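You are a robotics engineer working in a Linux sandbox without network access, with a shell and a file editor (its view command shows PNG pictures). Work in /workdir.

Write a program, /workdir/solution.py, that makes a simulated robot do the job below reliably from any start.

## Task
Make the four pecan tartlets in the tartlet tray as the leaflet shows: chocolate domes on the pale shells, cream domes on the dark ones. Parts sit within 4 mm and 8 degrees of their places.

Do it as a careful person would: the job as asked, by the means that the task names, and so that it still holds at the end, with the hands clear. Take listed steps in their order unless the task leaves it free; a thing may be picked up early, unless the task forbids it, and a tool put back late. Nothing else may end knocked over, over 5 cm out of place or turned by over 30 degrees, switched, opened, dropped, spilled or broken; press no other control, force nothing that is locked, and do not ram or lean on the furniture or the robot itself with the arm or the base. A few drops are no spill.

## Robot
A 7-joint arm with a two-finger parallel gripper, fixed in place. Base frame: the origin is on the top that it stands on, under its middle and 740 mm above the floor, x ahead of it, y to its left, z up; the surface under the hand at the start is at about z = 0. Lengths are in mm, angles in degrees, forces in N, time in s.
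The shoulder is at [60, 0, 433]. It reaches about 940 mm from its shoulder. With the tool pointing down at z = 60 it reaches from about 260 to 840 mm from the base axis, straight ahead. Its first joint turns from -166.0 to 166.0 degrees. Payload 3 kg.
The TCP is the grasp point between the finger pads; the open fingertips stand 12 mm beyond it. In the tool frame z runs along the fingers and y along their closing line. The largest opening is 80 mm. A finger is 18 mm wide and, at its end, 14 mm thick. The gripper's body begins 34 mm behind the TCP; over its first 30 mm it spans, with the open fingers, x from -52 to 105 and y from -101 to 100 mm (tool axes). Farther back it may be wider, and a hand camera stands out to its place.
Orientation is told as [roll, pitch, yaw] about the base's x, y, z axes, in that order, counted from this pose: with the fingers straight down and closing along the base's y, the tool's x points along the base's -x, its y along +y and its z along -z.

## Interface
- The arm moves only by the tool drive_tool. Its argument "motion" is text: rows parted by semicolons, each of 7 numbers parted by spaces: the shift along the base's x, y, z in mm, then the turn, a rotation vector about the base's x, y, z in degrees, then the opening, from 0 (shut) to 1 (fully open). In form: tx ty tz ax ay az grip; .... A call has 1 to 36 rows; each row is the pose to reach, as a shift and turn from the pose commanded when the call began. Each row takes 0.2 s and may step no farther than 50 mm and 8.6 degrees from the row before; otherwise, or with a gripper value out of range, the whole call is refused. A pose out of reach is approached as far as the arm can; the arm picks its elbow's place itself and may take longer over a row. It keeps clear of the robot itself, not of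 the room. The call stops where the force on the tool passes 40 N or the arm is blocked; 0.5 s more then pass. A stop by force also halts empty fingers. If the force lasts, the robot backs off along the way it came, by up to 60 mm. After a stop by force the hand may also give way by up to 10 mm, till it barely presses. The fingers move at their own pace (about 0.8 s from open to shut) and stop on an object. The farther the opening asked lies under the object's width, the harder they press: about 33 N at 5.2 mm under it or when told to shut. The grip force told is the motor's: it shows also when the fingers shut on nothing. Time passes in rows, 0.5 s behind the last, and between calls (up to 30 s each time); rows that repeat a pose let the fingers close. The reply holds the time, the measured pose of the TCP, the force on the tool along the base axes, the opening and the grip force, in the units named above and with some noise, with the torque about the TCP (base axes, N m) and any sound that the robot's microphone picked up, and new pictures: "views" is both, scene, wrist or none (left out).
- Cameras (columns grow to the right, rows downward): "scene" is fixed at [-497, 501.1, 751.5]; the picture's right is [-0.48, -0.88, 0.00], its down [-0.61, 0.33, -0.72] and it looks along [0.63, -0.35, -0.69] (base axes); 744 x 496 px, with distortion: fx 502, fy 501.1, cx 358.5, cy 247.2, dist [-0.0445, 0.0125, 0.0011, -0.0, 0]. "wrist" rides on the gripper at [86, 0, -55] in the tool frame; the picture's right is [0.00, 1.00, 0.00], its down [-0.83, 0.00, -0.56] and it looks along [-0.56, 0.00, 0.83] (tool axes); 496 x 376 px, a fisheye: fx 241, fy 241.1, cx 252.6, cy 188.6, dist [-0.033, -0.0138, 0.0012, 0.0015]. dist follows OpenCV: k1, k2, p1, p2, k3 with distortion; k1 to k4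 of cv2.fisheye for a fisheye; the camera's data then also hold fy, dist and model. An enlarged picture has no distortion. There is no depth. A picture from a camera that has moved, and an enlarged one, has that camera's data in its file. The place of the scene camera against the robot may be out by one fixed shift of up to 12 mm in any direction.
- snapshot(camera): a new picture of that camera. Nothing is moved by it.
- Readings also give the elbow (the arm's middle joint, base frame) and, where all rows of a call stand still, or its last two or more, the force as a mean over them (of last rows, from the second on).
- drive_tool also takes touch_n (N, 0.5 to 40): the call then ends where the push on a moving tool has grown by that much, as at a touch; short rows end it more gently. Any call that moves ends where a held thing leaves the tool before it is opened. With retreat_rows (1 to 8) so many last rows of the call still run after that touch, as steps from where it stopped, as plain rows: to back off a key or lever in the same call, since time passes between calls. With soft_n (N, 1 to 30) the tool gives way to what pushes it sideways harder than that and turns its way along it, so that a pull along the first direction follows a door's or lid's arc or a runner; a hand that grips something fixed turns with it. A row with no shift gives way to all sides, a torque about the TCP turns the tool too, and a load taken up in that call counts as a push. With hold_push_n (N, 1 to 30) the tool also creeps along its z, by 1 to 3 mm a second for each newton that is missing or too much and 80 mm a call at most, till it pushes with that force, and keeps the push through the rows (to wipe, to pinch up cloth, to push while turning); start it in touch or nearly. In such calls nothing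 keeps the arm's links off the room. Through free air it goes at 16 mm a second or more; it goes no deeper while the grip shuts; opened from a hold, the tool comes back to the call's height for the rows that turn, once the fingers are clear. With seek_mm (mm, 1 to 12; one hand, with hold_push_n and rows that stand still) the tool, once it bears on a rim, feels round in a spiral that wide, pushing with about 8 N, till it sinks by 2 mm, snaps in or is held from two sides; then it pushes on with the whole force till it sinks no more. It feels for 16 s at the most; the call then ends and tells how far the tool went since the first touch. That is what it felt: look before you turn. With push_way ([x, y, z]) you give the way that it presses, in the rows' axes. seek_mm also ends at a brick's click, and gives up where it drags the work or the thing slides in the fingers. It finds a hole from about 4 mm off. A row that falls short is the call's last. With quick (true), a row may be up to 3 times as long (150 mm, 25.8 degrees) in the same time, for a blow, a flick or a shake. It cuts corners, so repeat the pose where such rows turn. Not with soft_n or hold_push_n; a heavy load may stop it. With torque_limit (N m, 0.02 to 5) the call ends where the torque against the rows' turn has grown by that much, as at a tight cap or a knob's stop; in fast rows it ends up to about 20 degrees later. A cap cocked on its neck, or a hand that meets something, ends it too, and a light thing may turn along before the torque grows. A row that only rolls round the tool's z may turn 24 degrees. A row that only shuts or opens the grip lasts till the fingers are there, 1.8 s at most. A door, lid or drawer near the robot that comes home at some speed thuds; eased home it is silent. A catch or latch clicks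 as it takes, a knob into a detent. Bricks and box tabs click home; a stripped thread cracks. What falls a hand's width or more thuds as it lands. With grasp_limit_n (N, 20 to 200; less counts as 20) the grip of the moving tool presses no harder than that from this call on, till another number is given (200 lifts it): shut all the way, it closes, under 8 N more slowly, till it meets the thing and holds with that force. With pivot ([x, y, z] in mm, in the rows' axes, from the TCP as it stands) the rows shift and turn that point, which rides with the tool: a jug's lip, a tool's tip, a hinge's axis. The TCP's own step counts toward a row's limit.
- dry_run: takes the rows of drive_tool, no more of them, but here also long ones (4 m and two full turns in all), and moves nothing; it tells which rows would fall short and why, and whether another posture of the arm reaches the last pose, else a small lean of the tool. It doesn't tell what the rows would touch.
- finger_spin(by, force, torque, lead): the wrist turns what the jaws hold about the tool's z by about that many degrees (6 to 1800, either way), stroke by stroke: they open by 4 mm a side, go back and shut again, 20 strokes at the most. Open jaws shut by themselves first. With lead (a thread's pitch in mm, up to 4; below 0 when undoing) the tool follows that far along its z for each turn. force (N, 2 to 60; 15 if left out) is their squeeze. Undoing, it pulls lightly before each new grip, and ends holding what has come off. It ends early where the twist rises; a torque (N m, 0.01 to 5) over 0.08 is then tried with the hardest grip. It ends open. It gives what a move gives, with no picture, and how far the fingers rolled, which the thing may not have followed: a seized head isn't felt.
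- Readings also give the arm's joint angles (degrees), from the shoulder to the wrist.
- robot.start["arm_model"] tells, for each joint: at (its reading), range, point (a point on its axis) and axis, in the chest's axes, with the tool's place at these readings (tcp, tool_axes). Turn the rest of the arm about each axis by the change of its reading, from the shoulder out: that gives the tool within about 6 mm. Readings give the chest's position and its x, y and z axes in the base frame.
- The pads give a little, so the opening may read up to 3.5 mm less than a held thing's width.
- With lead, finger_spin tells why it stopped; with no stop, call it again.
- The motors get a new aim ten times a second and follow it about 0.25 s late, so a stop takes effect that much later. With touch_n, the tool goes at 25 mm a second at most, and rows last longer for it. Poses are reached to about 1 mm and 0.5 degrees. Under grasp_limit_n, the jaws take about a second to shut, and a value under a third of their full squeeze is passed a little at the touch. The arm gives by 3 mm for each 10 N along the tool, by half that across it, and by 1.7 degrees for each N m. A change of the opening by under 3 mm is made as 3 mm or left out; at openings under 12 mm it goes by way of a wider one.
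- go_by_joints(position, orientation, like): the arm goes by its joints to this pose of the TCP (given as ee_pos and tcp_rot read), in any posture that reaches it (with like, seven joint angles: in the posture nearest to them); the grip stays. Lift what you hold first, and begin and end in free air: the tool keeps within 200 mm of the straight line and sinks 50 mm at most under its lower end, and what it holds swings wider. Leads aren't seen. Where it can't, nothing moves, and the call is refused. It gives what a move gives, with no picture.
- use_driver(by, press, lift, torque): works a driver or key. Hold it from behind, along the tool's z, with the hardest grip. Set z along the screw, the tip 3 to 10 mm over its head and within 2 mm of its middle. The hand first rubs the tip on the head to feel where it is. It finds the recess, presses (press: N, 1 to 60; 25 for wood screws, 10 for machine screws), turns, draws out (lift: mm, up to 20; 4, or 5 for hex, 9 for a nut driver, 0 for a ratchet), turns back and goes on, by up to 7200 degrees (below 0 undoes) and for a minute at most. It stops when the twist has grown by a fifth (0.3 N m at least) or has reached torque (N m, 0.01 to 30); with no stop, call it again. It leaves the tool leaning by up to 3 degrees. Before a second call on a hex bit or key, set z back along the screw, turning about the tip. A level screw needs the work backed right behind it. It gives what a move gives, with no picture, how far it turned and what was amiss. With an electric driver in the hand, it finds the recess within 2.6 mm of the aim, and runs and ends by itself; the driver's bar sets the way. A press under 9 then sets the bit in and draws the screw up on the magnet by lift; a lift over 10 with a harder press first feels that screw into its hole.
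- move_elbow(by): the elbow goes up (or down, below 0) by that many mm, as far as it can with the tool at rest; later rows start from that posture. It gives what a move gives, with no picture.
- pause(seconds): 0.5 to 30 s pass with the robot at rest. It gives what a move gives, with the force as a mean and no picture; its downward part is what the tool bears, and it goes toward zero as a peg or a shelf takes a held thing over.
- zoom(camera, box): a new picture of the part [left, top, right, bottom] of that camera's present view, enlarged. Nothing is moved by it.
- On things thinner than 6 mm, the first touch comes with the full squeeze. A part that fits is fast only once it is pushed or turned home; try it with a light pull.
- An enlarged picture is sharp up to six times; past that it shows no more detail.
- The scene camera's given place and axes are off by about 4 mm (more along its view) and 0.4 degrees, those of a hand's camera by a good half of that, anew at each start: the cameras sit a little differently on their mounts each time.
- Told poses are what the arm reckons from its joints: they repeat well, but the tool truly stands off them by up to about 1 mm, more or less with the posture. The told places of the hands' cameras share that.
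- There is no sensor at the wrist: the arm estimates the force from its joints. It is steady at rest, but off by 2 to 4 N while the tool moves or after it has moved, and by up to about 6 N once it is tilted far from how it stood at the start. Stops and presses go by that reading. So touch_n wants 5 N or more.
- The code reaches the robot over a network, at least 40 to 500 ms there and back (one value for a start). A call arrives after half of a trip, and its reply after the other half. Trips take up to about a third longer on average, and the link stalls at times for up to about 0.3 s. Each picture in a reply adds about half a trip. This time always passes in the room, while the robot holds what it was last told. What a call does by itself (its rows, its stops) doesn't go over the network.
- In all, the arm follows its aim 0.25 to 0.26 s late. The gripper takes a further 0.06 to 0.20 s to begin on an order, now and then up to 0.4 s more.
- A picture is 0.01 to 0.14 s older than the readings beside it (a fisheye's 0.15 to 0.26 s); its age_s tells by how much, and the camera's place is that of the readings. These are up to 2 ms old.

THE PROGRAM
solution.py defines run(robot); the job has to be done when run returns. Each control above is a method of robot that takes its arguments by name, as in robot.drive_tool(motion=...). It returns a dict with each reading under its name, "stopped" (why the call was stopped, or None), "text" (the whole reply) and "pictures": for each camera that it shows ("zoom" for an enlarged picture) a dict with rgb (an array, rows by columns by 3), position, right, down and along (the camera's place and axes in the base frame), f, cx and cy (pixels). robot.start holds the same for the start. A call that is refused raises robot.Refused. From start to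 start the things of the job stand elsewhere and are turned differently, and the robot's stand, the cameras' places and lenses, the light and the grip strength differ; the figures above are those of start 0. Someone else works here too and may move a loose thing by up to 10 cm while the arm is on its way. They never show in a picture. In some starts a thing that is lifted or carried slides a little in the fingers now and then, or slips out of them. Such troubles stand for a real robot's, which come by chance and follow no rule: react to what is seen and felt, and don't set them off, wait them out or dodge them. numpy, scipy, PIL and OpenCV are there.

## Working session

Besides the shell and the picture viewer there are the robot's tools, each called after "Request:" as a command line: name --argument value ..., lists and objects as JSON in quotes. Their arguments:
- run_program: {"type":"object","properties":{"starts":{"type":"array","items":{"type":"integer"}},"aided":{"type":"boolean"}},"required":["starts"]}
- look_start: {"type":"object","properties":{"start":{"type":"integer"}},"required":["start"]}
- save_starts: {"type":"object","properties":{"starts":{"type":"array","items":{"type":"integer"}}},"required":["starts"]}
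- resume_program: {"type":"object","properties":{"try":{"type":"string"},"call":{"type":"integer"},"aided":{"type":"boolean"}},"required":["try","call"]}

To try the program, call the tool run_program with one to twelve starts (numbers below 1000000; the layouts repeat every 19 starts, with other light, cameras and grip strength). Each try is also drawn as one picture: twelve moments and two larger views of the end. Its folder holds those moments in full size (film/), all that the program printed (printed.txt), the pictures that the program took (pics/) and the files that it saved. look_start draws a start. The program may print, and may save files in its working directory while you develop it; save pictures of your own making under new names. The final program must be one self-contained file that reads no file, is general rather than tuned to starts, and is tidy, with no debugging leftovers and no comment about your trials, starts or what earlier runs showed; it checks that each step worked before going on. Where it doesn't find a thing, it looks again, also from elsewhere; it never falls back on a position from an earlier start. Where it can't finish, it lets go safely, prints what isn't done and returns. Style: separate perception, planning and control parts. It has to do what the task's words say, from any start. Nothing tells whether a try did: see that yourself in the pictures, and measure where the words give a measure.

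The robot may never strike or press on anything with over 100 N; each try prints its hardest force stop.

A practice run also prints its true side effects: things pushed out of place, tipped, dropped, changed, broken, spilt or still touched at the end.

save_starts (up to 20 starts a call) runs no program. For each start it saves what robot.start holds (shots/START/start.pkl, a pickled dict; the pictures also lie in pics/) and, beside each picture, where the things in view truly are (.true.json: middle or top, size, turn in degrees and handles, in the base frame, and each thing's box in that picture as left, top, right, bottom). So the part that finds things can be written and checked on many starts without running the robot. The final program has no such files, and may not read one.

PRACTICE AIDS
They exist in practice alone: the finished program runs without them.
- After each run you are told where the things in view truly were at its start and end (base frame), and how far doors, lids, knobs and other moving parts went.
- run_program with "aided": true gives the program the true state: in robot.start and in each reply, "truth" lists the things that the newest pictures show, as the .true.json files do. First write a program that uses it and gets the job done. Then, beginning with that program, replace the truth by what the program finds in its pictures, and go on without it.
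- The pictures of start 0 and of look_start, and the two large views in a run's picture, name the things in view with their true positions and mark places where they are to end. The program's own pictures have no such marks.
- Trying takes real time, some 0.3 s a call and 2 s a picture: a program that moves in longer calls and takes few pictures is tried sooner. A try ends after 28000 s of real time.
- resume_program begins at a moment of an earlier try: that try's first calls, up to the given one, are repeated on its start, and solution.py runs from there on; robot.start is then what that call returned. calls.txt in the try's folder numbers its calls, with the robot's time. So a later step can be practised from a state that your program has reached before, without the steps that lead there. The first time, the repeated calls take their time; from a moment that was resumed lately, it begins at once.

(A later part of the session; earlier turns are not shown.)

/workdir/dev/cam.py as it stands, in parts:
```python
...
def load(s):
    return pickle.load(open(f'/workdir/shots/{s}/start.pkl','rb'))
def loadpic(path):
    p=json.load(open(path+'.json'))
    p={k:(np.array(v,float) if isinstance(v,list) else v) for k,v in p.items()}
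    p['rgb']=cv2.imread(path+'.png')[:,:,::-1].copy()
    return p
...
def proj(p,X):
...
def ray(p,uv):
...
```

```bash
cd /workdir && cat > dev/plate.py <<'E'
import sys;sys.path.insert(0,'dev')
from cam import *
def tri(obs):
    A=np.zeros((3,3));b=np.zeros(3);L=[]
    for s,uv in obs.items():
        p=load(s)['pictures']['scene'];r=ray(p,uv)[0];M=np.eye(3)-np.outer(r,r);A+=M;b+=M@p['position'];L.append((M,p['position']))
    x=np.linalg.solve(A,b);print(x.round(0),[round(np.linalg.norm(M@(x-o))) for M,o in L])
tri({0:(324,243),1:(570,275),2:(438,213),3:(415,208),4:(528,226),7:(450,246)})
tri({0:(429,376),2:(665,277),3:(621,212),4:(682,190),7:(701,264)})
# draw
ims=[]
for s in [0,1,2,3,4,5,7,10,11]:
    p=load(s)['pictures']['scene'];im=p['rgb'][:,:,::-1].copy()
    for z in (100,70):
        c=proj(p,[(140,175,z),(140,-175,z),(-210,-175,z),(-210,175,z)])
        cv2.polylines(im,[c.round().astype(np.int32)],True,(0,255,0) if z==100 else (0,0,255),1)
    c=proj(p,[(60,0,0),(60,0,100),(60,0,433),(0,0,0)])
    for q in c: cv2.circle(im,tuple(q.round().astype(int)),2,(255,0,0),-1)
    ims.append(im)
cv2.imwrite('view/a.png',np.vstack([np.hstack(ims[i:i+2]) for i in (0,2,4)]))
E
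python3 dev/plate.py
```

```text
[147. 213. 110.] [18, 5, 14, 1, 8, 3]
[-196.  213.  113.] [8, 9, 14, 6, 3]
```

View /workdir/view/a.png

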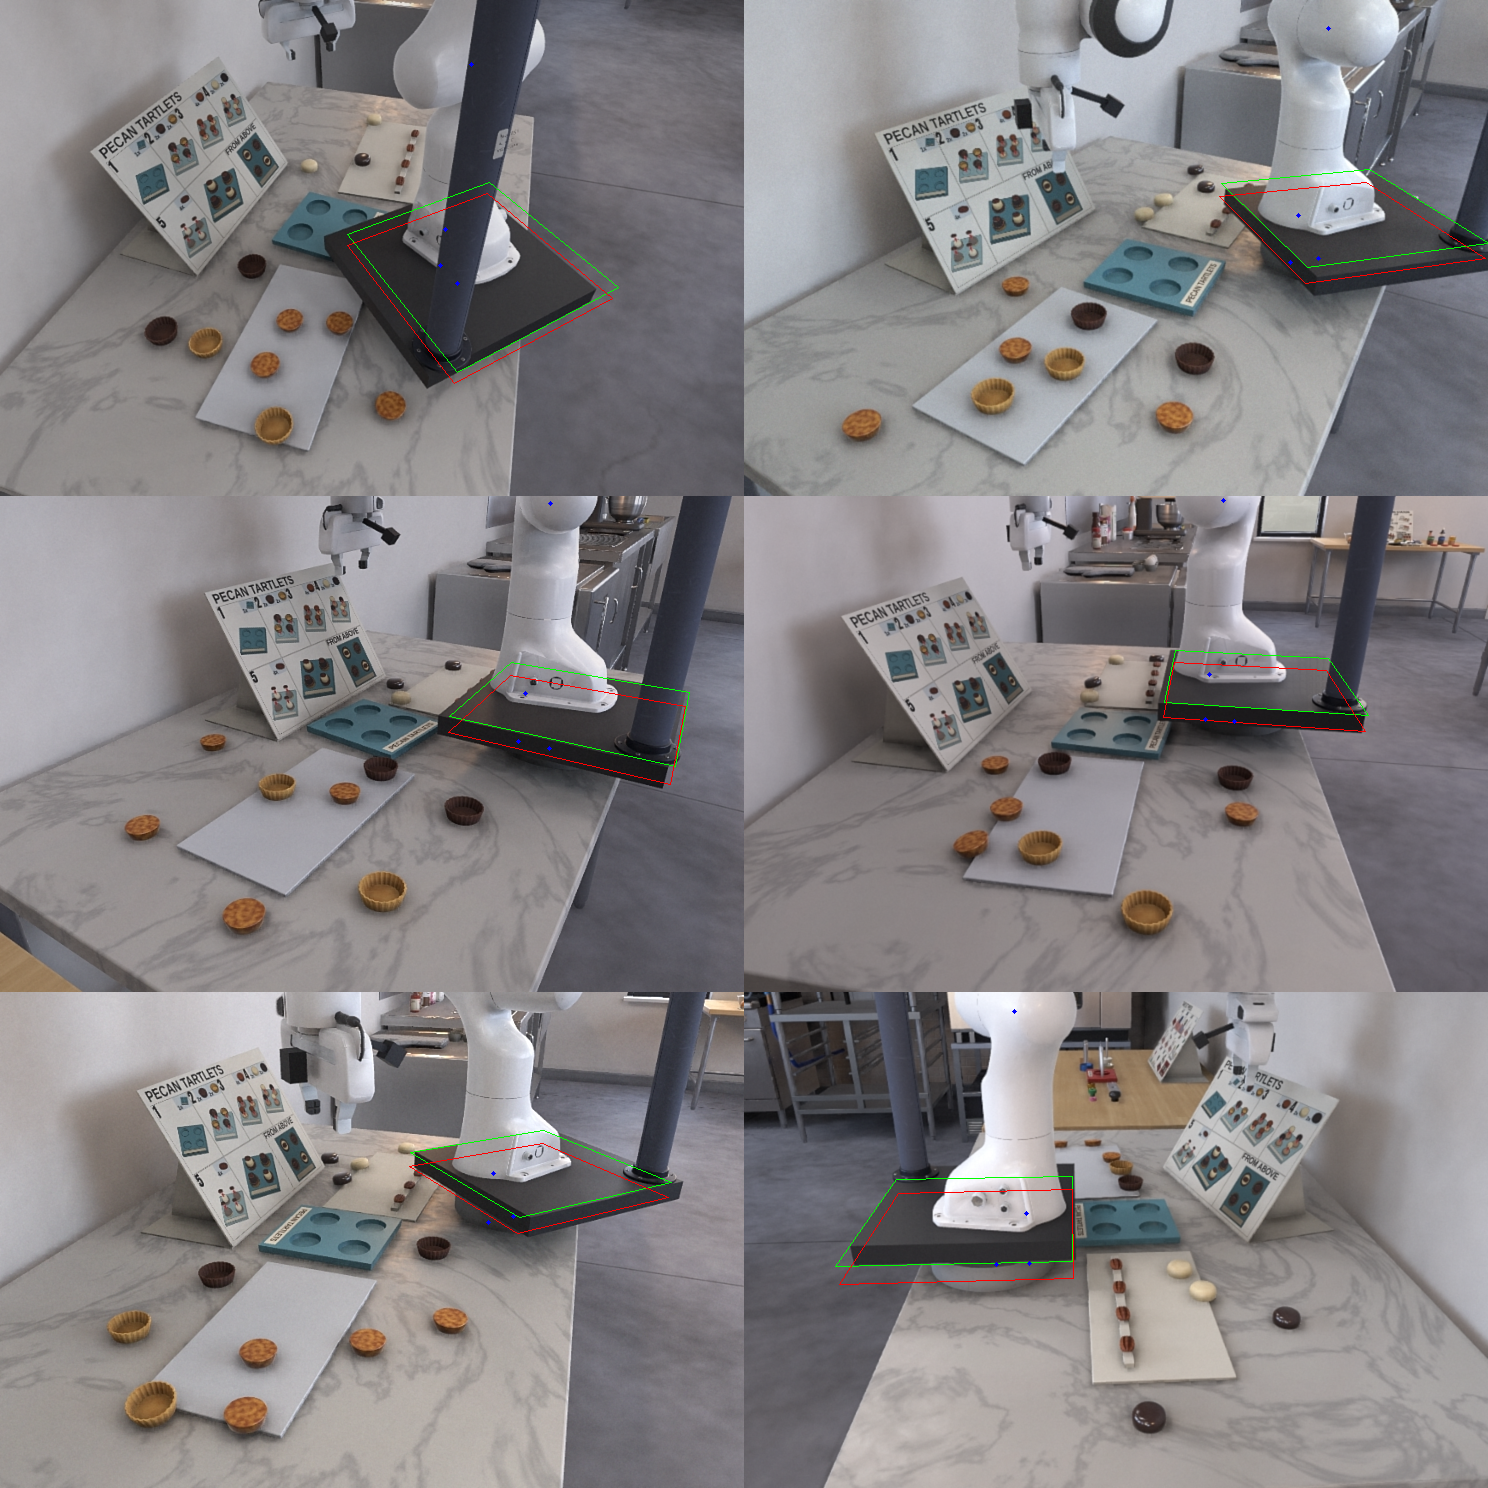

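```bash
cd /workdir && cat > solution.py <<'E'
import numpy as np
from scipy.spatial.transform import Rotation as Ro
def rows(p0,R0,wps):
    out=[]
    for p,R in wps:
        rv=(R*R0.inv()).as_rotvec(degrees=True)
        out.append(' '.join('%.2f'%v for v in [*(np.array(p)-p0),*rv,0.5]))
    return '; '.join(out)
def ori(yaw,tilt,az):
    # tilt: wrist leans toward azimuth az
    ax=np.array([-np.sin(np.radians(az)),np.cos(np.radians(az)),0])
    return Ro.from_rotvec(ax*np.radians(tilt))*Ro.from_euler('z',yaw,degrees=True)
def run(robot):
    s=robot.start
    p0=np.array(s['ee_pos']);R0=Ro.from_euler('xyz',s['tcp_rot'],degrees=True)
    for P in [(189,2,19),(215,-58,19),(191,90,20)]:
      for yaw in (0,90,-90,179):
        for tilt in (0,15,30,45):
            R=ori(yaw,tilt,0)
            up=R.apply([0,0,1])
            w=[((400,0,250),ori(yaw/2,0,0)),((400,0,250),ori(yaw,0,0)),((400,0,200),R),(np.array(P)+[100,0,60],R),(np.array(P)+[40,0,30],R),(P,R)]
            t=robot.dry_run(motion=rows(p0,R0,w))['text']
            print(P,yaw,tilt,t.replace('\n',' | '))
E
```

```text
(no output)
```

Request:
run_program --starts '[6]'

```text
start 6: the program ran to its end; ended at 11 s after 48 calls; force stops 0; side effects: none; picture: runs/004_start6/film.png
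truly, at the start (base frame, mm): tartlet tray middle [272.0, 222.0, 8.0], turned -89.0 degrees; plain tartlet shell middle [160.0, 606.0, 15.0], turned -132.0 degrees; pecan filling disc middle [282.0, 582.0, 14.0], turned 60.0 degrees; chocolate dome middle [335.0, -98.0, 13.0], turned -44.0 degrees; pecan half middle [189.0, 2.0, 19.0], turned -87.0 degrees; cocoa tartlet shell middle [218.0, 391.0, 16.0], turned -81.0 degrees; pecan filling disc middle [146.0, 500.0, 11.0], turned 91.0 degrees; bourbon cream dome middle [262.0, -191.0, 15.0], turned -88.0 degrees; pecan half middle [188.0, -73.0, 19.0], turned -95.0 degrees; cocoa tartlet shell middle [406.0, 629.0, 10.0], turned -104.0 degrees; pecan filling disc middle [347.0, 487.0, 14.0], turned -95.0 degrees; pecan half middle [187.0, -147.0, 19.0], turned -87.0 degrees; plain tartlet shell middle [101.0, 288.0, 10.0], turned -94.0 degrees; pecan filling disc middle [393.0, 721.0, 8.0], turned 41.0 degrees; chocolate dome middle [238.0, -267.0, 15.0], turned -180.0 degrees; pecan half middle [185.0, -222.0, 19.0], turned -95.0 degrees
truly, at the end (base frame, mm): tartlet tray middle [272.0, 222.0, 8.0], turned -89.0 degrees; plain tartlet shell middle [160.0, 606.0, 15.0], turned -132.0 degrees; pecan filling disc middle [282.0, 582.0, 14.0], turned 60.0 degrees; chocolate dome middle [335.0, -98.0, 13.0], turned -44.0 degrees; pecan half middle [189.0, 2.0, 19.0], turned -87.0 degrees; cocoa tartlet shell middle [218.0, 391.0, 16.0], turned -81.0 degrees; pecan filling disc middle [146.0, 500.0, 11.0], turned 91.0 degrees; bourbon cream dome middle [262.0, -191.0, 15.0], turned -88.0 degrees; pecan half middle [188.0, -73.0, 19.0], turned -95.0 degrees; cocoa tartlet shell middle [406.0, 629.0, 10.0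], turned -104.0 degrees; pecan filling disc middle [347.0, 487.0, 14.0], turned -95.0 degrees; pecan half middle [187.0, -147.0, 19.0], turned -87.0 degrees; plain tartlet shell middle [101.0, 288.0, 10.0], turned -94.0 degrees; pecan filling disc middle [393.0, 721.0, 8.0], turned 41.0 degrees; chocolate dome middle [238.0, -267.0, 15.0], turned -180.0 degrees; pecan half middle [185.0, -222.0, 19.0], turned -95.0 degrees
in reach
(215, -58, 19) 179 45 every row is in reach
(191, 90, 20) 0 0 would fall short: row 5, 6 (row 5: joint 4, 6 at its end (1 is at the shoulder); short by 23.0 mm and 0.0 degrees; no clear posture reaches the last pose from here; it does with the tool turned by [0.0, 30.0, 0.0] degrees about the base axes)
(191, 90, 20) 0 15 would fall short: row 6 (row 6: the arm would meet the robot's body; short by 20.0 mm and 0.0 degrees; no clear posture reaches the last pose from here; it does with the tool turned by [0.0, 15.0, 0.0] degrees about the base axes)
(191, 90, 20) 0 30 every row is in reach
(191, 90, 20) 0 45 every row is in reach
(191, 90, 20) 90 0 would fall short: row 5, 6 (row 5: joint 4, 6 at its end (1 is at the shoulder); short by 23.0 mm and 0.0 degrees; no clear posture reaches the last pose from here)
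(191, 90, 20) 90 15 would fall short: row 6 (row 6: the arm would meet the robot's body; short by 45.0 mm and 0.0 degrees; no clear posture reaches the last pose from here; it does with the tool turned by [0.0, 30.0, 0.0] degrees about the base axes)
(191, 90, 20) 90 30 would fall short: row 6 (row 6: the arm would meet the robot's body; short by 17.0 mm and 0.0 degrees; no clear posture reaches the last pose from here; it does with the tool turned by [0.0, 15.0, 0.0] degrees about the base axes)
(191, 90, 20) 90 45 every row is in reach
(191, 90, 20) -90 0 would fall short: row 5, 6 (row 5: joint 4, 6 at its end (1 is at the shoulder); short by 23.0 mm and 0.0 degrees; no clear posture reaches the last pose from here)
(191, 90, 20) -90 15 would fall short: row 6 (row 6: the arm would meet the robot's body; short by 44.0 mm and 0.0 degrees; no clear posture reaches the last pose from here; it does with the tool turned by [0.0, 30.0, 0.0] degrees about the base axes)
(191, 90, 20) -90 30 would fall short: row 6 (row 6: the arm would meet the robot's body; short by 18.0 mm and 0.0 degrees; no clear posture reaches the last pose from here; it does with the tool turned by [0.0, 15.0, 0.0] degrees about the base axes)
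(191, 90, 20) -90 45 every row is in reach
(191, 90, 20) 179 0 would fall short: row 5, 6 (row 5: joint 4, 6 at its end (1 is at the shoulder); short by 23.0 mm and 0.0 degrees; no clear posture reaches the last pose from here; it does with the tool turned by [-10.0, 11.0, 0.0] degrees about the base axes)
(191, 90, 20) 179 15 every row is in reach
(191, 90, 20) 179 30 every row is in reach
(191, 90, 20) 179 45 every row is in reach
```

```bash
cd /workdir && cut -c1-260 runs/004_start6/printed.txt | head -32
```

```text
(189, 2, 19) 0 0 would fall short: row 5, 6 (row 5: joint 4, 6 at its end (1 is at the shoulder); short by 50.0 mm and 0.0 degrees; no clear posture reaches the last pose from here)
(189, 2, 19) 0 15 would fall short: row 5, 6 (row 5: the arm would meet the robot's body; short by 22.0 mm and 0.0 degrees; no clear posture reaches the last pose from here; it does with the tool turned by [0.0, 30.0, 0.0] degrees about the base axes)
(189, 2, 19) 0 30 would fall short: row 6 (row 6: the arm would meet the robot's body; short by 43.0 mm and 0.0 degrees; no clear posture reaches the last pose from here; it does with the tool turned by [0.0, 15.0, 0.0] degrees about the base axes)
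(189, 2, 19) 0 45 every row is in reach
(189, 2, 19) 90 0 would fall short: row 5, 6 (row 5: the arm would meet the robot's body; short by 42.0 mm and 0.0 degrees; no clear posture reaches the last pose from here)
(189, 2, 19) 90 15 would fall short: row 5, 6 (row 5: the arm would meet the robot's body; short by 14.0 mm and 0.0 degrees; no clear posture reaches the last pose from here)
(189, 2, 19) 90 30 would fall short: row 6 (row 6: the arm would meet the robot's body; short by 39.0 mm and 0.0 degrees; no clear posture reaches the last pose from here; it does with the tool turned by [-18.0, 21.0, 11.0] degrees about the base axes)
(189, 2, 19) 90 45 would fall short: row 6 (row 6: the arm would meet the robot's body; short by 4.0 mm and 0.0 degrees; no clear posture reaches the last pose from here; it does with the tool turned by [-8.0, 11.0, 8.0] degrees about the base axes)
(189, 2, 19) -90 0 would fall short: row 5, 6 (row 5: the arm would meet the robot's body; short by 31.0 mm and 0.0 degrees; no clear posture reaches the last pose from here)
(189, 2, 19) -90 15 would fall short: row 5, 6 (row 5: the arm would meet the robot's body; short by 10.0 mm and 0.0 degrees; no clear posture reaches the last pose from here)
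(189, 2, 19) -90 30 would fall short: row 6 (row 6: the arm would meet the robot's body; short by 39.0 mm and 0.0 degrees; no clear posture reaches the last pose from here; it does with the tool turned by [0.0, 30.0, 0.0] degrees about the base axes)
(189, 2, 19) -90 45 would fall short: row 6 (row 6: the arm would meet the robot's body; short by 4.0 mm and 0.0 degrees; no clear posture reaches the last pose from here; it does with the tool turned by [0.0, 15.0, 0.0] degrees about the base axes)
(189, 2, 19) 179 0 would fall short: row 5, 6 (row 5: joint 4, 6, 7 at its end (1 is at the shoulder); short by 54.0 mm and 0.0 degrees; no clear posture reaches the last pose from here; it does with the tool turned by [0.0, 15.0, 0.0] degrees about the base a
(189, 2, 19) 179 15 would fall short: row 6 (row 6: the arm would meet the robot's body; short by 9.0 mm and 0.0 degrees; another posture of the arm reaches the last pose)
(189, 2, 19) 179 30 every row is in reach
(189, 2, 19) 179 45 every row is in reach
(215, -58, 19) 0 0 would fall short: row 5, 6 (row 5: joint 4, 6 at its end (1 is at the shoulder); short by 9.0 mm and 0.0 degrees; no clear posture reaches the last pose from here; it does with the tool turned by [0.0, 30.0, 0.0] degrees about the base axes)
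(215, -58, 19) 0 15 would fall short: row 6 (row 6: the arm would meet the robot's body; short by 16.0 mm and 0.0 degrees; no clear posture reaches the last pose from here; it does with the tool turned by [-10.0, 11.0, 3.0] degrees about the base axes)
(215, -58, 19) 0 30 every row is in reach
(215, -58, 19) 0 45 every row is in reach
(215, -58, 19) 90 0 would fall short: row 5, 6 (row 5: joint 4, 6 at its end (1 is at the shoulder); short by 9.0 mm and 0.0 degrees; no clear posture reaches the last pose from here; it does with the tool turned by [0.0, 30.0, 0.0] degrees about the base axes
(215, -58, 19) 90 15 would fall short: row 6 (row 6: the arm would meet the robot's body; short by 25.0 mm and 0.0 degrees; no clear posture reaches the last pose from here; it does with the tool turned by [0.0, 15.0, 0.0] degrees about the base axes)
(215, -58, 19) 90 30 every row is in reach
(215, -58, 19) 90 45 every row is in reach
(215, -58, 19) -90 0 would fall short: row 5, 6 (row 5: joint 4, 6 at its end (1 is at the shoulder); short by 8.0 mm and 0.0 degrees; no clear posture reaches the last pose from here; it does with the tool turned by [0.0, 30.0, 0.0] degrees about the base axe
(215, -58, 19) -90 15 would fall short: row 6 (row 6: the arm would meet the robot's body; short by 25.0 mm and 0.0 degrees; no clear posture reaches the last pose from here; it does with the tool turned by [0.0, 15.0, 0.0] degrees about the base axes)
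(215, -58, 19) -90 30 every row is in reach
(215, -58, 19) -90 45 every row is in reach
(215, -58, 19) 179 0 every row is in reach
(215, -58, 19) 179 15 every row is in reach
(215, -58, 19) 179 30 every row is in reach
(215, -58, 19) 179 45 every row is in reach
```

```bash
cd /workdir && cat > dev/base.py <<'E'
import numpy as np, json, pickle
from scipy.spatial.transform import Rotation as Ro
T0=np.diag([-1.,1,-1])
CAM=np.array([86.,0,-55])
def ori(yaw,lean=0,roll=0): return Ro.from_euler('xyz',[roll,-lean,yaw],degrees=True)
def fproj(p,X):
    X=np.atleast_2d(np.asarray(X,float)); c=(X-p['position'])@np.array([p['right'],p['down'],p['along']]).T
    fy=p.get('fy',p['f']); d=p.get('dist')
    if p.get('model')=='fisheye':
        r=np.hypot(c[:,0],c[:,1]); t=np.arctan2(r,c[:,2]); td=t*(1+d[0]*t**2+d[1]*t**4+d[2]*t**6+d[3]*t**8)
        x=c[:,0]/np.maximum(r,1e-9)*td;y=c[:,1]/np.maximum(r,1e-9)*td
    else:
        x=c[:,0]/c[:,2];y=c[:,1]/c[:,2]
    return np.stack([p['f']*x+p['cx'],fy*y+p['cy']],1)
class Arm:
    def __init__(s,robot):
        s.r=robot;s.last=robot.start;s.g=robot.start['gripper_width'];s.yaw=s.last['tcp_rot'][2]
        s.w=dict(robot.start['pictures']['wrist']);s.truth=robot.start.get('truth')
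        R=s.R.as_matrix()@T0
        s.camp=R.T@(s.w['position']-s.p);s.cama=np.array([s.w[k] for k in('right','down','along')])@R
    @property
    def p(s): return np.array(s.last['ee_pos'],float)
    @property
    def R(s): return Ro.from_euler('xyz',s.last['tcp_rot'],degrees=True)
    def cam(s):
        R=s.R.as_matrix()@T0;a=s.cama@R.T
        return dict(s.w,position=s.p+R@s.camp,right=a[0],down=a[1],along=a[2])
    def send(s,poses,g=None,**kw):
        if g is not None: s.g=g
        while poses:
            c,poses=poses[:36],poses[36:]
            p0,R0=s.p,s.R
            m='; '.join(' '.join('%.3f'%v for v in [*(p-p0),*(R*R0.inv()).as_rotvec(degrees=True),s.g/80 if s.g<80 else 1]) for p,R in c)
            s.last=s.r.drive_tool(motion=m,**kw)
            if 'truth' in s.last: s.truth=s.last['truth']
            if s.last['stopped']: print('STOP',s.last['stopped']);break
        return s.last
    def go(s,p,yaw,lean=0,roll=0,step=40,g=None,hold=1,**kw):
        p=np.array(p,float);e=s.last['tcp_rot'];y0=s.yaw+((e[2]-s.yaw+180)%360-180)
        a=np.array([y0,-e[1],e[0]]);b=np.array([yaw,lean,roll],float)
        n=int(max(1,np.ceil(np.linalg.norm(p-s.p)/step),np.ceil(np.abs(b-a).sum()/7.5)))
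        P=[(s.p+(p-s.p)*k/n,ori(*(a+(b-a)*k/n))) for k in range(1,n+1)]
        s.yaw=yaw
        r=s.send(P+[P[-1]]*hold,g,**kw)
        err=np.linalg.norm(s.p-p)
        if err>2: print('off',p,s.p,r['text'].replace('\n',' | ')[:600])
        return r
    def grip(s,g,**kw):
        return s.send([(s.p,s.R)]*2,g,**kw)
    def zoomat(s,X,half):
        c=s.cam();u=fproj(c,X)[0];h=max(20,half*241/np.linalg.norm(np.array(X)-c['position']))
        return s.r.zoom(camera='wrist',box=[int(max(0,u[0]-h)),int(max(0,u[1]-h)),int(min(496,u[0]+h)),int(min(376,u[1]+h))])
    def viewpose(s,X,dist,yaw,lean):
        R=ori(yaw,lean).as_matrix()@T0
        along=R@np.array([-0.562,0,0.827])
        return np.array(X)-along*dist-R@CAM
def find(T,n,k=0): return [t for t in T if n in t['name']][k]
def az(p): return np.degrees(np.arctan2(p[1],p[0]-60))
E
cat dev/base.py > solution.py; cat >> solution.py <<'E'
def run(robot):
    A=Arm(robot);T=robot.start['truth']
    robot.zoom(camera='wrist',box=[60,220,200,350])
    robot.zoom(camera='wrist',box=[300,220,440,350])
    robot.zoom(camera='scene',box=[250,50,400,200])
    for X in [(536,224,16),(477,115,16),(600,173,14),(328,4,15),(95,-341,15),(216,-297,13),(102,-201,19)]:
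        for yaw,lean,d in [(az(X),-34,200),(az(X),20,190)] if X[1]>100 else [(az(X)+170,-15,230),(az(X)+170,20,190)]:
            p=A.viewpose(X,d,yaw,lean)
            A.go([A.p[0],A.p[1],max(A.p[2],200)],A.yaw,-A.last['tcp_rot'][1])
            A.go([p[0],p[1],200],yaw,lean)
            A.go(p,yaw,lean,hold=2)
            r=A.zoomat(X,36 if X[0]!=328 else 130)
            print(X,yaw,lean,A.p,r['pictures']['zoom']['f'],A.last['joint angles'])
        if X[0]==328: A.go([300,-100,250],A.yaw,0)
E
```

```text
(no output)
```

Request:
run_program --starts '[1]' --aided true

```text
start 1: the program ran to its end; ended at 77 s after 60 calls; force stops 0; side effects: none; picture: runs/005_start1/film.png
truly, at the start (base frame, mm): tartlet tray middle [328.0, 4.0, 8.0], turned -130.0 degrees; plain tartlet shell middle [641.0, 268.0, 16.0], turned 43.0 degrees; pecan filling disc middle [808.0, 275.0, 8.0], turned -112.0 degrees; chocolate dome middle [77.0, -459.0, 12.0], turned 165.0 degrees; pecan half middle [153.0, -146.0, 19.0], turned -129.0 degrees; cocoa tartlet shell middle [349.0, 249.0, 10.0], turned 0.0 degrees; pecan filling disc middle [416.0, 353.0, 8.0], turned -152.0 degrees; bourbon cream dome middle [279.0, -237.0, 12.0], turned 28.0 degrees; pecan half middle [102.0, -201.0, 19.0], turned -137.0 degrees; cocoa tartlet shell middle [477.0, 115.0, 16.0], turned -104.0 degrees; pecan filling disc middle [579.0, -13.0, 8.0], turned -148.0 degrees; bourbon cream dome middle [216.0, -297.0, 13.0], turned 92.0 degrees; plain tartlet shell middle [536.0, 224.0, 16.0], turned 38.0 degrees; pecan filling disc middle [600.0, 173.0, 14.0], turned 171.0 degrees; chocolate dome middle [95.0, -341.0, 15.0], turned 57.0 degrees; pecan half middle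 [1.0, -311.0, 19.0], turned -137.0 degrees
truly, at the end (base frame, mm): tartlet tray middle [328.0, 4.0, 8.0], turned -130.0 degrees; plain tartlet shell middle [641.0, 268.0, 16.0], turned 43.0 degrees; pecan filling disc middle [808.0, 275.0, 8.0], turned -112.0 degrees; chocolate dome middle [77.0, -459.0, 12.0], turned 165.0 degrees; pecan half middle [153.0, -146.0, 19.0], turned -129.0 degrees; cocoa tartlet shell middle [349.0, 249.0, 10.0], turned 0.0 degrees; pecan filling disc middle [416.0, 353.0, 8.0], turned -152.0 degrees; bourbon cream dome middle [279.0, -237.0, 12.0], turned 28.0 degrees; pecan half middle [102.0, -201.0, 19.0], turned -137.0 degrees; cocoa tartlet shell middle [477.0, 115.0, 16.0], turned -104.0 degrees; pecan filling disc middle [579.0, -13.0, 8.0], turned -148.0 degrees; bourbon cream dome middle [216.0, -297.0, 13.0], turned 92.0 degrees; pecan half middle [52.0, -256.0, 19.0], turned -129.0 degrees; plain tartlet shell middle [536.0, 224.0, 16.0], turned 38.0 degrees; pecan filling disc middle [600.0, 173.0, 14.0], turned 171.0 degrees; chocolate dome middle [95.0, -341.0, 15.0], turned 57.0 degrees
er); short by 17.0 mm and 5.0 degrees) | joints allow a turn about the tool's z of: [0.0, -160.0] | chest position: [0.1, 0.1, 433.0] | chest axes: [[1.0, 0.0, 0.0], [0.0, 1.0, 0.0], [0.0, 0.0, 1.0]]
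off [ 232.56662013 -348.8762747   101.86362878] [ 170.7 -273.1  217.5] clock: 67.4 | ee_pos: [170.7, -273.1, 217.5] | tcp_rot: [0.0, 11.8, 101.5] | wrist_force: [0.1, 1.1, 0.8] | ft_torque: [-0.19, 0.03, 0.06] | gripper_width: 80.0 | grip_force: 0.0 | joint angles: [-164.2, -19.4, 81.5, 161.0, -114.8, -21.8, -64.1] | elbow: [171.9, -52.9, 735.0] | out of reach, approached as far as the arm can: row 1 (row 1: joint 1 at its end (1 is at the shoulder); short by 25.0 mm and 5.0 degrees) | joints allow a turn about the tool's z of: [0.0, -160.0] | chest position: [0.1, 0.1, 433.0] | chest axes: [[1.0, 0.0, 0.0], [0.0, 1.0, 0.0], [0.0, 0.0, 1.0]]
(216, -297, 13) 107.71081401525309 20 [ 170.7 -273.1  217.5] 1718.7 [-164.2, -19.4, 81.5, 161.0, -114.8, -21.8, -64.1]
(102, -201, 19) 91.80243420778355 -15 [ 102.3 -208.5  160.4] 1564.1 [-91.1, 1.9, 6.9, 168.1, -163.8, 4.7, -12.3]
off [ 103.71285854 -255.43038577  200.        ] [ 102.  -219.4  200.2] clock: 75.6 | ee_pos: [102.0, -219.4, 200.2] | tcp_rot: [-0.2, 6.8, 91.9] | wrist_force: [0.5, 1.5, -0.5] | ft_torque: [-0.01, 0.05, -0.08] | gripper_width: 80.0 | grip_force: 0.2 | joint angles: [-160.3, -5.8, 72.4, 162.7, -154.9, -13.4, -23.7] | elbow: [93.0, -72.3, 750.0] | out of reach, approached as far as the arm can: row 2 (row 2: joint 1 at its end (1 is at the shoulder); short by 8.0 mm and 6.0 degrees) | joints allow a turn about the tool's z of: [180.0, -190.0] | chest position: [0.1, 0.1, 433.0] | chest axes: [[1.0, 0.0, 0.0], [0.0, 1.0, 0.0], [0.0, 0.0, 1.0]]
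off [ 103.71285854 -255.43038577  107.86362878] [ 101.9 -219.2  200.2] clock: 76.5 | ee_pos: [101.9, -219.2, 200.2] | tcp_rot: [-0.1, 6.8, 91.9] | wrist_force: [0.5, 1.6, -0.5] | ft_torque: [-0.02, 0.06, -0.08] | gripper_width: 80.0 | grip_force: 0.0 | joint angles: [-160.2, -5.9, 72.3, 162.7, -154.9, -13.4, -23.7] | elbow: [92.8, -71.0, 750.1] | out of reach, approached as far as the arm can: row 1 (row 1: joint 1 at its end (1 is at the shoulder); short by 25.0 mm and 7.0 degrees) | joints allow a turn about the tool's z of: [180.0, -190.0] | chest position: [0.1, 0.1, 433.0] | chest axes: [[1.0, 0.0, 0.0], [0.0, 1.0, 0.0], [0.0, 0.0, 1.0]]
(102, -201, 19) 91.80243420778355 20 [ 101.9 -219.2  200.2] 1760.4 [-160.2, -5.9, 72.3, 162.7, -154.9, -13.4, -23.7]
```

```bash
cd /workdir; cut -c1-420 runs/005_start1/printed.txt; cat > dev/sheet.py <<'E'
import sys,cv2,numpy as np,glob
out=sys.argv[1];cols=int(sys.argv[2]);w=int(sys.argv[3]);fs=[]
for a in sys.argv[4:]: fs+=sorted(glob.glob(a))
ims=[]
for f in fs:
    im=cv2.imread(f);s=w/max(im.shape[:2]);im=cv2.resize(im,None,fx=s,fy=s,interpolation=cv2.INTER_AREA)
    cv2.putText(im,f.split('/')[-1][:-4],(3,14),0,0.45,(0,0,255),1);ims.append(im)
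h=max(i.shape[0] for i in ims);n=(len(ims)+cols-1)//cols
S=np.zeros((n*h,cols*w,3),np.uint8)
for k,im in enumerate(ims): S[k//cols*h:k//cols*h+im.shape[0],k%cols*w:k%cols*w+im.shape[1]]=im[:,:w]
cv2.imwrite(out,S)
E
python3 dev/sheet.py view/a.png 4 400 'runs/005_start1/pics/*zoom.png'
```

```text
(536, 224, 16) 25.20112364547507 -34 [573.  240.7 123.3] 1340.0 [17.9, 49.5, 8.7, 89.4, -6.7, 75.5, 4.1]
(536, 224, 16) 25.20112364547507 20 [486.7 201.  104.3] 1264.0 [31.4, 33.2, -8.3, 147.6, -12.2, -21.1, 12.3]
(477, 115, 16) 15.417758354057176 -34 [514.9 125.6 121.6] 1342.0 [6.7, 37.1, 8.9, 114.0, -6.3, 63.5, 4.6]
(477, 115, 16) 15.417758354057176 20 [425.6 100.7 105.5] 1262.2 [15.6, 30.6, -0.3, 162.4, -0.4, -32.8, 0.3]
(600, 173, 14) 17.763919064373585 -34 [637.7 185.4 120.3] 1340.0 [16.6, 56.8, 1.6, 75.3, -1.1, 82.0, 0.9]
(600, 173, 14) 17.763919064373585 20 [548.3 156.2 102.8] 1265.9 [18.0, 35.1, -0.6, 140.8, -1.8, -15.9, 1.9]
(328, 4, 15) 170.85509739626673 -15 [334.1   2.7 156.6] 321.3 [-13.3, 8.3, 5.4, 159.1, -151.3, 2.9, -28.0]
off [381.76515302  -4.65500436 200.        ] [363.8  -2.  199.4] clock: 49.6 | ee_pos: [363.8, -2.0, 199.4] | tcp_rot: [0.0, -6.7, 170.9] | wrist_force: [0.5, 2.2, 0.7] | ft_torque: [-0.13, 0.05, -0.05] | gripper_width: 80.0 | grip_force: 0.0 | joint angles: [-160.4, -19.6, 155.0, 137.3, -163.7, -32.6, -9.8] | elbow: [238.1, 27.0, 706.1] | out of reach, approached as far as the arm can: row 4 (row 4: joint 5, 6 at it
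off [381.76515302  -4.65500436 103.86362878] [365.6  -2.  176.5] clock: 50.5 | ee_pos: [365.6, -2.0, 176.5] | tcp_rot: [-0.2, -9.3, 170.9] | wrist_force: [0.3, 1.1, 1.2] | ft_torque: [0.05, 0.03, -0.07] | gripper_width: 80.0 | grip_force: 0.0 | joint angles: [-162.4, -25.1, 156.2, 134.8, -160.1, -33.0, -13.7] | elbow: [263.0, 29.0, 686.9] | out of reach, approached as far as the arm can: row 1 (row 1: joint 1, 5, 6 a
(328, 4, 15) 170.85509739626673 20 [365.6  -2.  176.5] 303.7 [-162.4, -25.1, 156.2, 134.8, -160.1, -33.0, -13.7]
off [  94.50976281 -347.77331019  200.        ] [ 167.5 -259.9  219.4] clock: 56.5 | ee_pos: [167.5, -259.9, 219.4] | tcp_rot: [0.2, 10.1, 116.3] | wrist_force: [-0.1, 1.1, -0.4] | ft_torque: [-0.03, -0.1, -0.04] | gripper_width: 80.0 | grip_force: 0.1 | joint angles: [-163.9, -15.0, 80.1, 160.5, -123.0, -21.5, -72.6] | elbow: [148.0, -59.0, 741.9] | out of reach, approached as far as the arm can: row 10 (row 10: joi
off [  94.50976281 -347.77331019  156.79934286] [ 166.2 -262.5  218.4] clock: 57.3 | ee_pos: [166.2, -262.5, 218.4] | tcp_rot: [0.5, 10.5, 115.4] | wrist_force: [-0.2, 1.4, -0.4] | ft_torque: [-0.02, -0.09, -0.03] | gripper_width: 80.0 | grip_force: 0.1 | joint angles: [-164.0, -14.6, 80.0, 160.6, -122.6, -20.6, -72.5] | elbow: [146.0, -60.1, 742.0] | out of reach, approached as far as the arm can: row 1 (row 1: join
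(95, -341, 15) 85.86027698147088 -15 [ 166.2 -262.5  218.4] 1572.6 [-164.0, -14.6, 80.0, 160.6, -122.6, -20.6, -72.5]
off [  91.06878252 -395.31524932  200.        ] [ 164.5 -265.6  217.9] clock: 60.3 | ee_pos: [164.5, -265.6, 217.9] | tcp_rot: [-0.2, 10.3, 85.6] | wrist_force: [0.9, 1.6, 0.5] | ft_torque: [0.0, -0.02, 0.02] | gripper_width: 80.0 | grip_force: 0.0 | joint angles: [-163.3, -22.8, 82.7, 159.5, -121.2, -23.6, -39.4] | elbow: [191.1, -46.0, 728.0] | out of reach, approached as far as the arm can: row 1 (row 1: joint 1 a
off [  91.06878252 -395.31524932  103.86362878] [ 164.4 -265.6  217.9] clock: 61.1 | ee_pos: [164.4, -265.6, 217.9] | tcp_rot: [-0.2, 10.4, 85.6] | wrist_force: [0.8, 1.6, 0.5] | ft_torque: [0.0, -0.02, 0.02] | gripper_width: 80.0 | grip_force: 0.1 | joint angles: [-163.2, -22.7, 82.7, 159.5, -121.2, -23.6, -39.4] | elbow: [191.0, -46.0, 729.0] | out of reach, approached as far as the arm can: row 1 (row 1: joint 1 a
(95, -341, 15) 85.86027698147088 20 [ 164.4 -265.6  217.9] 1378.2 [-163.2, -22.7, 82.7, 159.5, -121.2, -23.6, -39.4]
off [ 218.0659181  -303.46916114  200.        ] [ 169.1 -269.4  217. ] clock: 63.4 | ee_pos: [169.1, -269.4, 217.0] | tcp_rot: [0.2, 10.8, 88.0] | wrist_force: [0.7, 0.3, -0.3] | ft_torque: [0.01, 0.04, -0.06] | gripper_width: 80.0 | grip_force: 0.1 | joint angles: [-163.8, -25.5, 83.6, 159.9, -115.8, -25.3, -46.0] | elbow: [206.1, -43.0, 722.1] | out of reach, approached as far as the arm can: row 1 (row 1: joint 1 
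off [ 218.0659181  -303.46916114  154.79934286] [ 170.7 -271.4  216.1] clock: 64.2 | ee_pos: [170.7, -271.4, 216.1] | tcp_rot: [-0.2, 11.4, 88.5] | wrist_force: [0.0, 0.6, 0.5] | ft_torque: [-0.04, -0.02, 0.01] | gripper_width: 80.0 | grip_force: 0.1 | joint angles: [-163.7, -25.1, 83.2, 160.7, -113.2, -24.7, -49.5] | elbow: [203.0, -42.8, 722.9] | out of reach, approached as far as the arm can: row 1 (row 1: joint 1
(216, -297, 13) 107.71081401525309 -15 [ 170.7 -271.4  216.1] 1760.4 [-163.7, -25.1, 83.2, 160.7, -113.2, -24.7, -49.5]
off [ 170.7 -271.4  216.1] [ 170.6 -273.1  217.5] clock: 65.7 | ee_pos: [170.6, -273.1, 217.5] | tcp_rot: [0.0, 11.8, 101.6] | wrist_force: [0.0, 1.0, 0.8] | ft_torque: [-0.18, 0.02, 0.06] | gripper_width: 80.0 | grip_force: 0.1 | joint angles: [-164.2, -19.4, 81.5, 161.0, -114.8, -21.8, -64.2] | elbow: [171.9, -52.9, 735.0] | out of reach, approached as far as the arm can: row 3 (row 3: joint 1 at its end (1 is at t
off [ 232.56662013 -348.8762747   200.        ] [ 170.7 -273.1  217.4] clock: 66.6 | ee_pos: [170.7, -273.1, 217.4] | tcp_rot: [0.0, 11.8, 101.5] | wrist_force: [0.0, 1.0, 0.8] | ft_torque: [-0.18, 0.02, 0.05] | gripper_width: 80.0 | grip_force: 0.1 | joint angles: [-164.2, -19.4, 81.5, 161.0, -114.8, -21.8, -64.1] | elbow: [171.9, -52.9, 735.0] | out of reach, approached as far as the arm can: row 1 (row 1: joint 1 
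off [ 232.56662013 -348.8762747   101.86362878] [ 170.7 -273.1  217.5] clock: 67.4 | ee_pos: [170.7, -273.1, 217.5] | tcp_rot: [0.0, 11.8, 101.5] | wrist_force: [0.1, 1.1, 0.8] | ft_torque: [-0.19, 0.03, 0.06] | gripper_width: 80.0 | grip_force: 0.0 | joint angles: [-164.2, -19.4, 81.5, 161.0, -114.8, -21.8, -64.1] | elbow: [171.9, -52.9, 735.0] | out of reach, approached as far as the arm can: row 1 (row 1: joint 1 
(216, -297, 13) 107.71081401525309 20 [ 170.7 -273.1  217.5] 1718.7 [-164.2, -19.4, 81.5, 161.0, -114.8, -21.8, -64.1]
(102, -201, 19) 91.80243420778355 -15 [ 102.3 -208.5  160.4] 1564.1 [-91.1, 1.9, 6.9, 168.1, -163.8, 4.7, -12.3]
off [ 103.71285854 -255.43038577  200.        ] [ 102.  -219.4  200.2] clock: 75.6 | ee_pos: [102.0, -219.4, 200.2] | tcp_rot: [-0.2, 6.8, 91.9] | wrist_force: [0.5, 1.5, -0.5] | ft_torque: [-0.01, 0.05, -0.08] | gripper_width: 80.0 | grip_force: 0.2 | joint angles: [-160.3, -5.8, 72.4, 162.7, -154.9, -13.4, -23.7] | elbow: [93.0, -72.3, 750.0] | out of reach, approached as far as the arm can: row 2 (row 2: joint 1 a
off [ 103.71285854 -255.43038577  107.86362878] [ 101.9 -219.2  200.2] clock: 76.5 | ee_pos: [101.9, -219.2, 200.2] | tcp_rot: [-0.1, 6.8, 91.9] | wrist_force: [0.5, 1.6, -0.5] | ft_torque: [-0.02, 0.06, -0.08] | gripper_width: 80.0 | grip_force: 0.0 | joint angles: [-160.2, -5.9, 72.3, 162.7, -154.9, -13.4, -23.7] | elbow: [92.8, -71.0, 750.1] | out of reach, approached as far as the arm can: row 1 (row 1: joint 1 a
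(102, -201, 19) 91.80243420778355 20 [ 101.9 -219.2  200.2] 1760.4 [-160.2, -5.9, 72.3, 162.7, -154.9, -13.4, -23.7]
```

View /workdir/view/a.png

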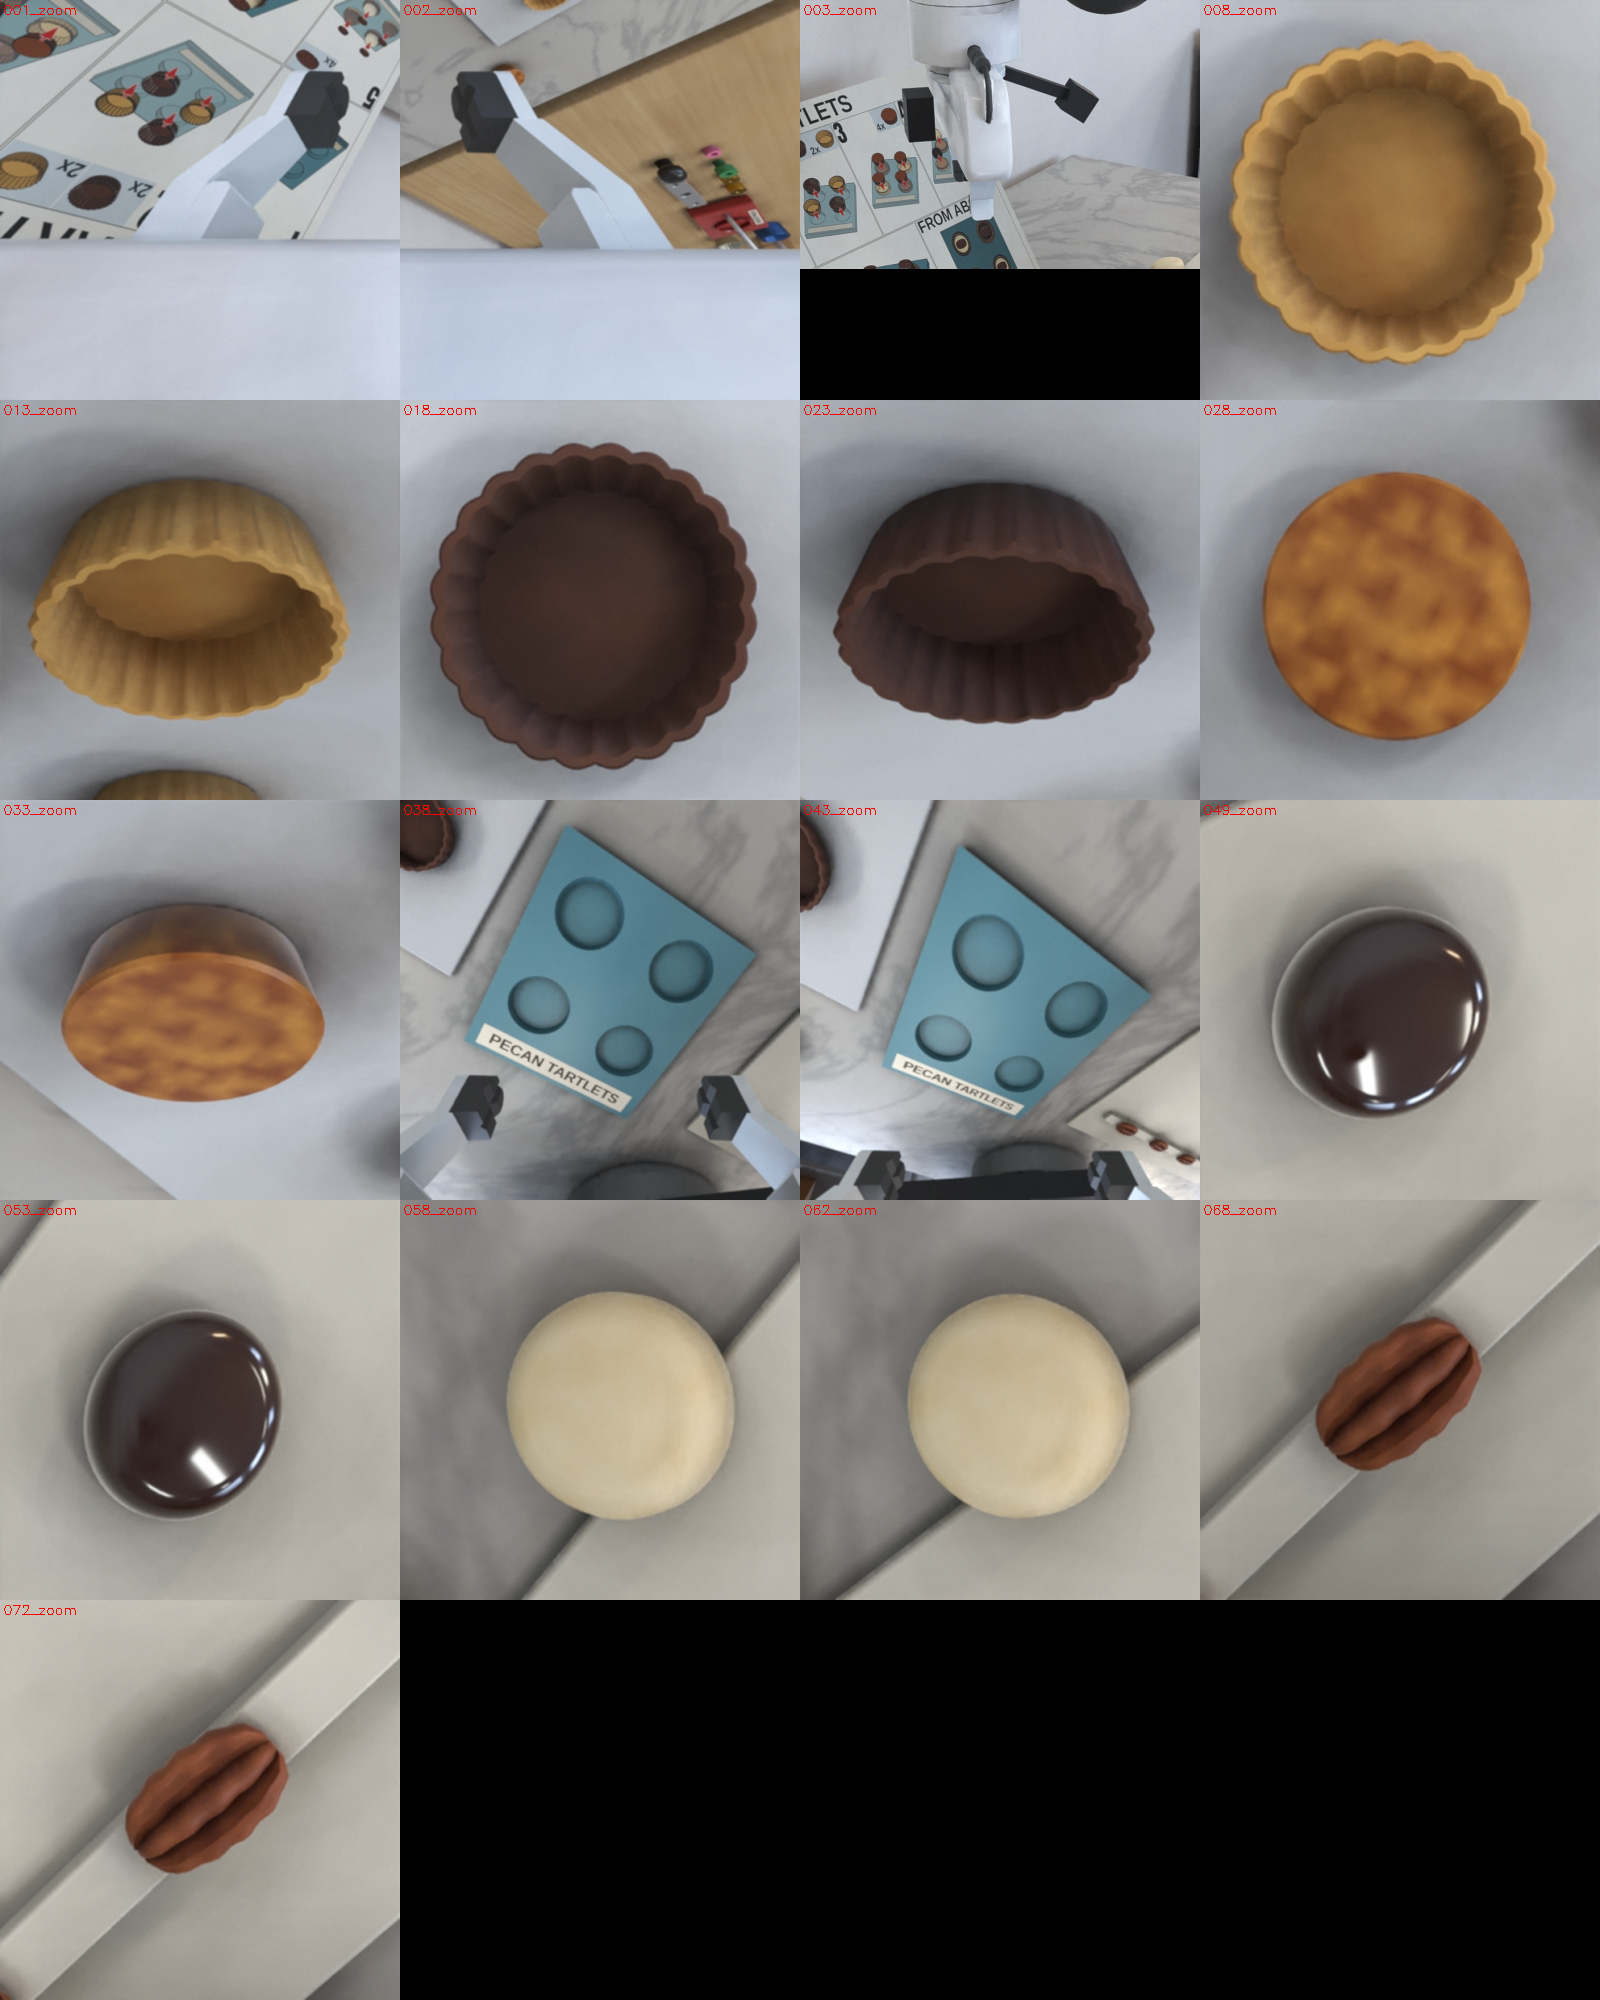

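View /workdir/runs/005_start1/pics/003_zoom.png

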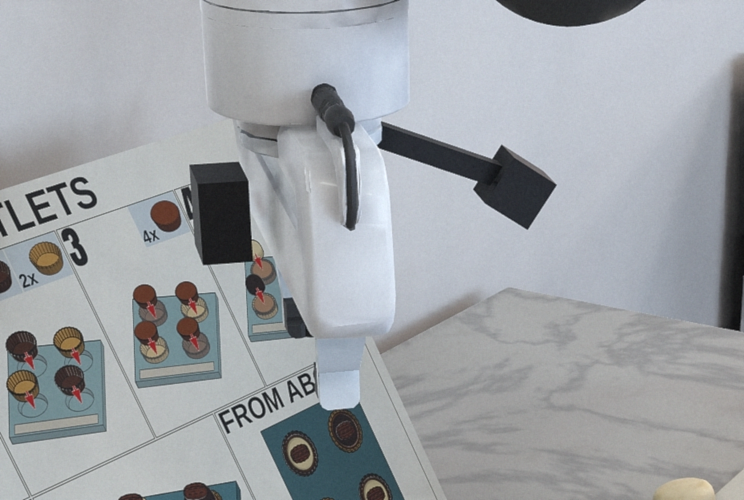

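```bash
cd /workdir && cat > dev/t.py <<'E'
import sys;sys.path.insert(0,'dev')
from cam import *
p=loadpic('runs/005_start1/pics/003_zoom');d=load(1)
tcp=np.array(d['ee_pos'])
def ony(uv,y):
    r=ray(p,uv)[0];X=p['position']+r*(tcp[1]+y-p['position'][1])/r[1];q=X-tcp;return np.round([-q[0],q[1],-q[2]])
for n,uv,y in [('tipL',(315,405),54),('tipR',(360,408),54),('box bl',(197,260),21),('box br',(228,262),21),('box tl',(190,168),21),('box tr',(226,172),21),('cam1',(530,230),21),('cam2',(557,187),21),('cam3',(505,147),21),('cam4',(480,195),21),('link7 L',(200,60),0),('link7 R',(410,60),0),('link7 bot',(310,135),44),('hand bl',(310,340),101),('hand br',(395,330),101),('hand top',(330,125),101)]:
    print(n,ony(uv,y))
E
python3 dev/t.py
```

```text
tipL [-16.  54.   5.]
tipR [ 5. 54.  8.]
box bl [-60.  21. -54.]
box br [-47.  21. -52.]
box tl [-60.  21. -95.]
box tr [-45.  21. -92.]
cam1 [ 90.  21. -57.]
cam2 [103.  21. -76.]
cam3 [ 78.  21. -95.]
cam4 [ 67.  21. -75.]
link7 L [ -51.    0. -135.]
link7 R [  41.    0. -131.]
link7 bot [ -11.   44. -112.]
hand bl [-23. 101. -43.]
hand br [ 12. 101. -44.]
hand top [ -12.  101. -130.]
```

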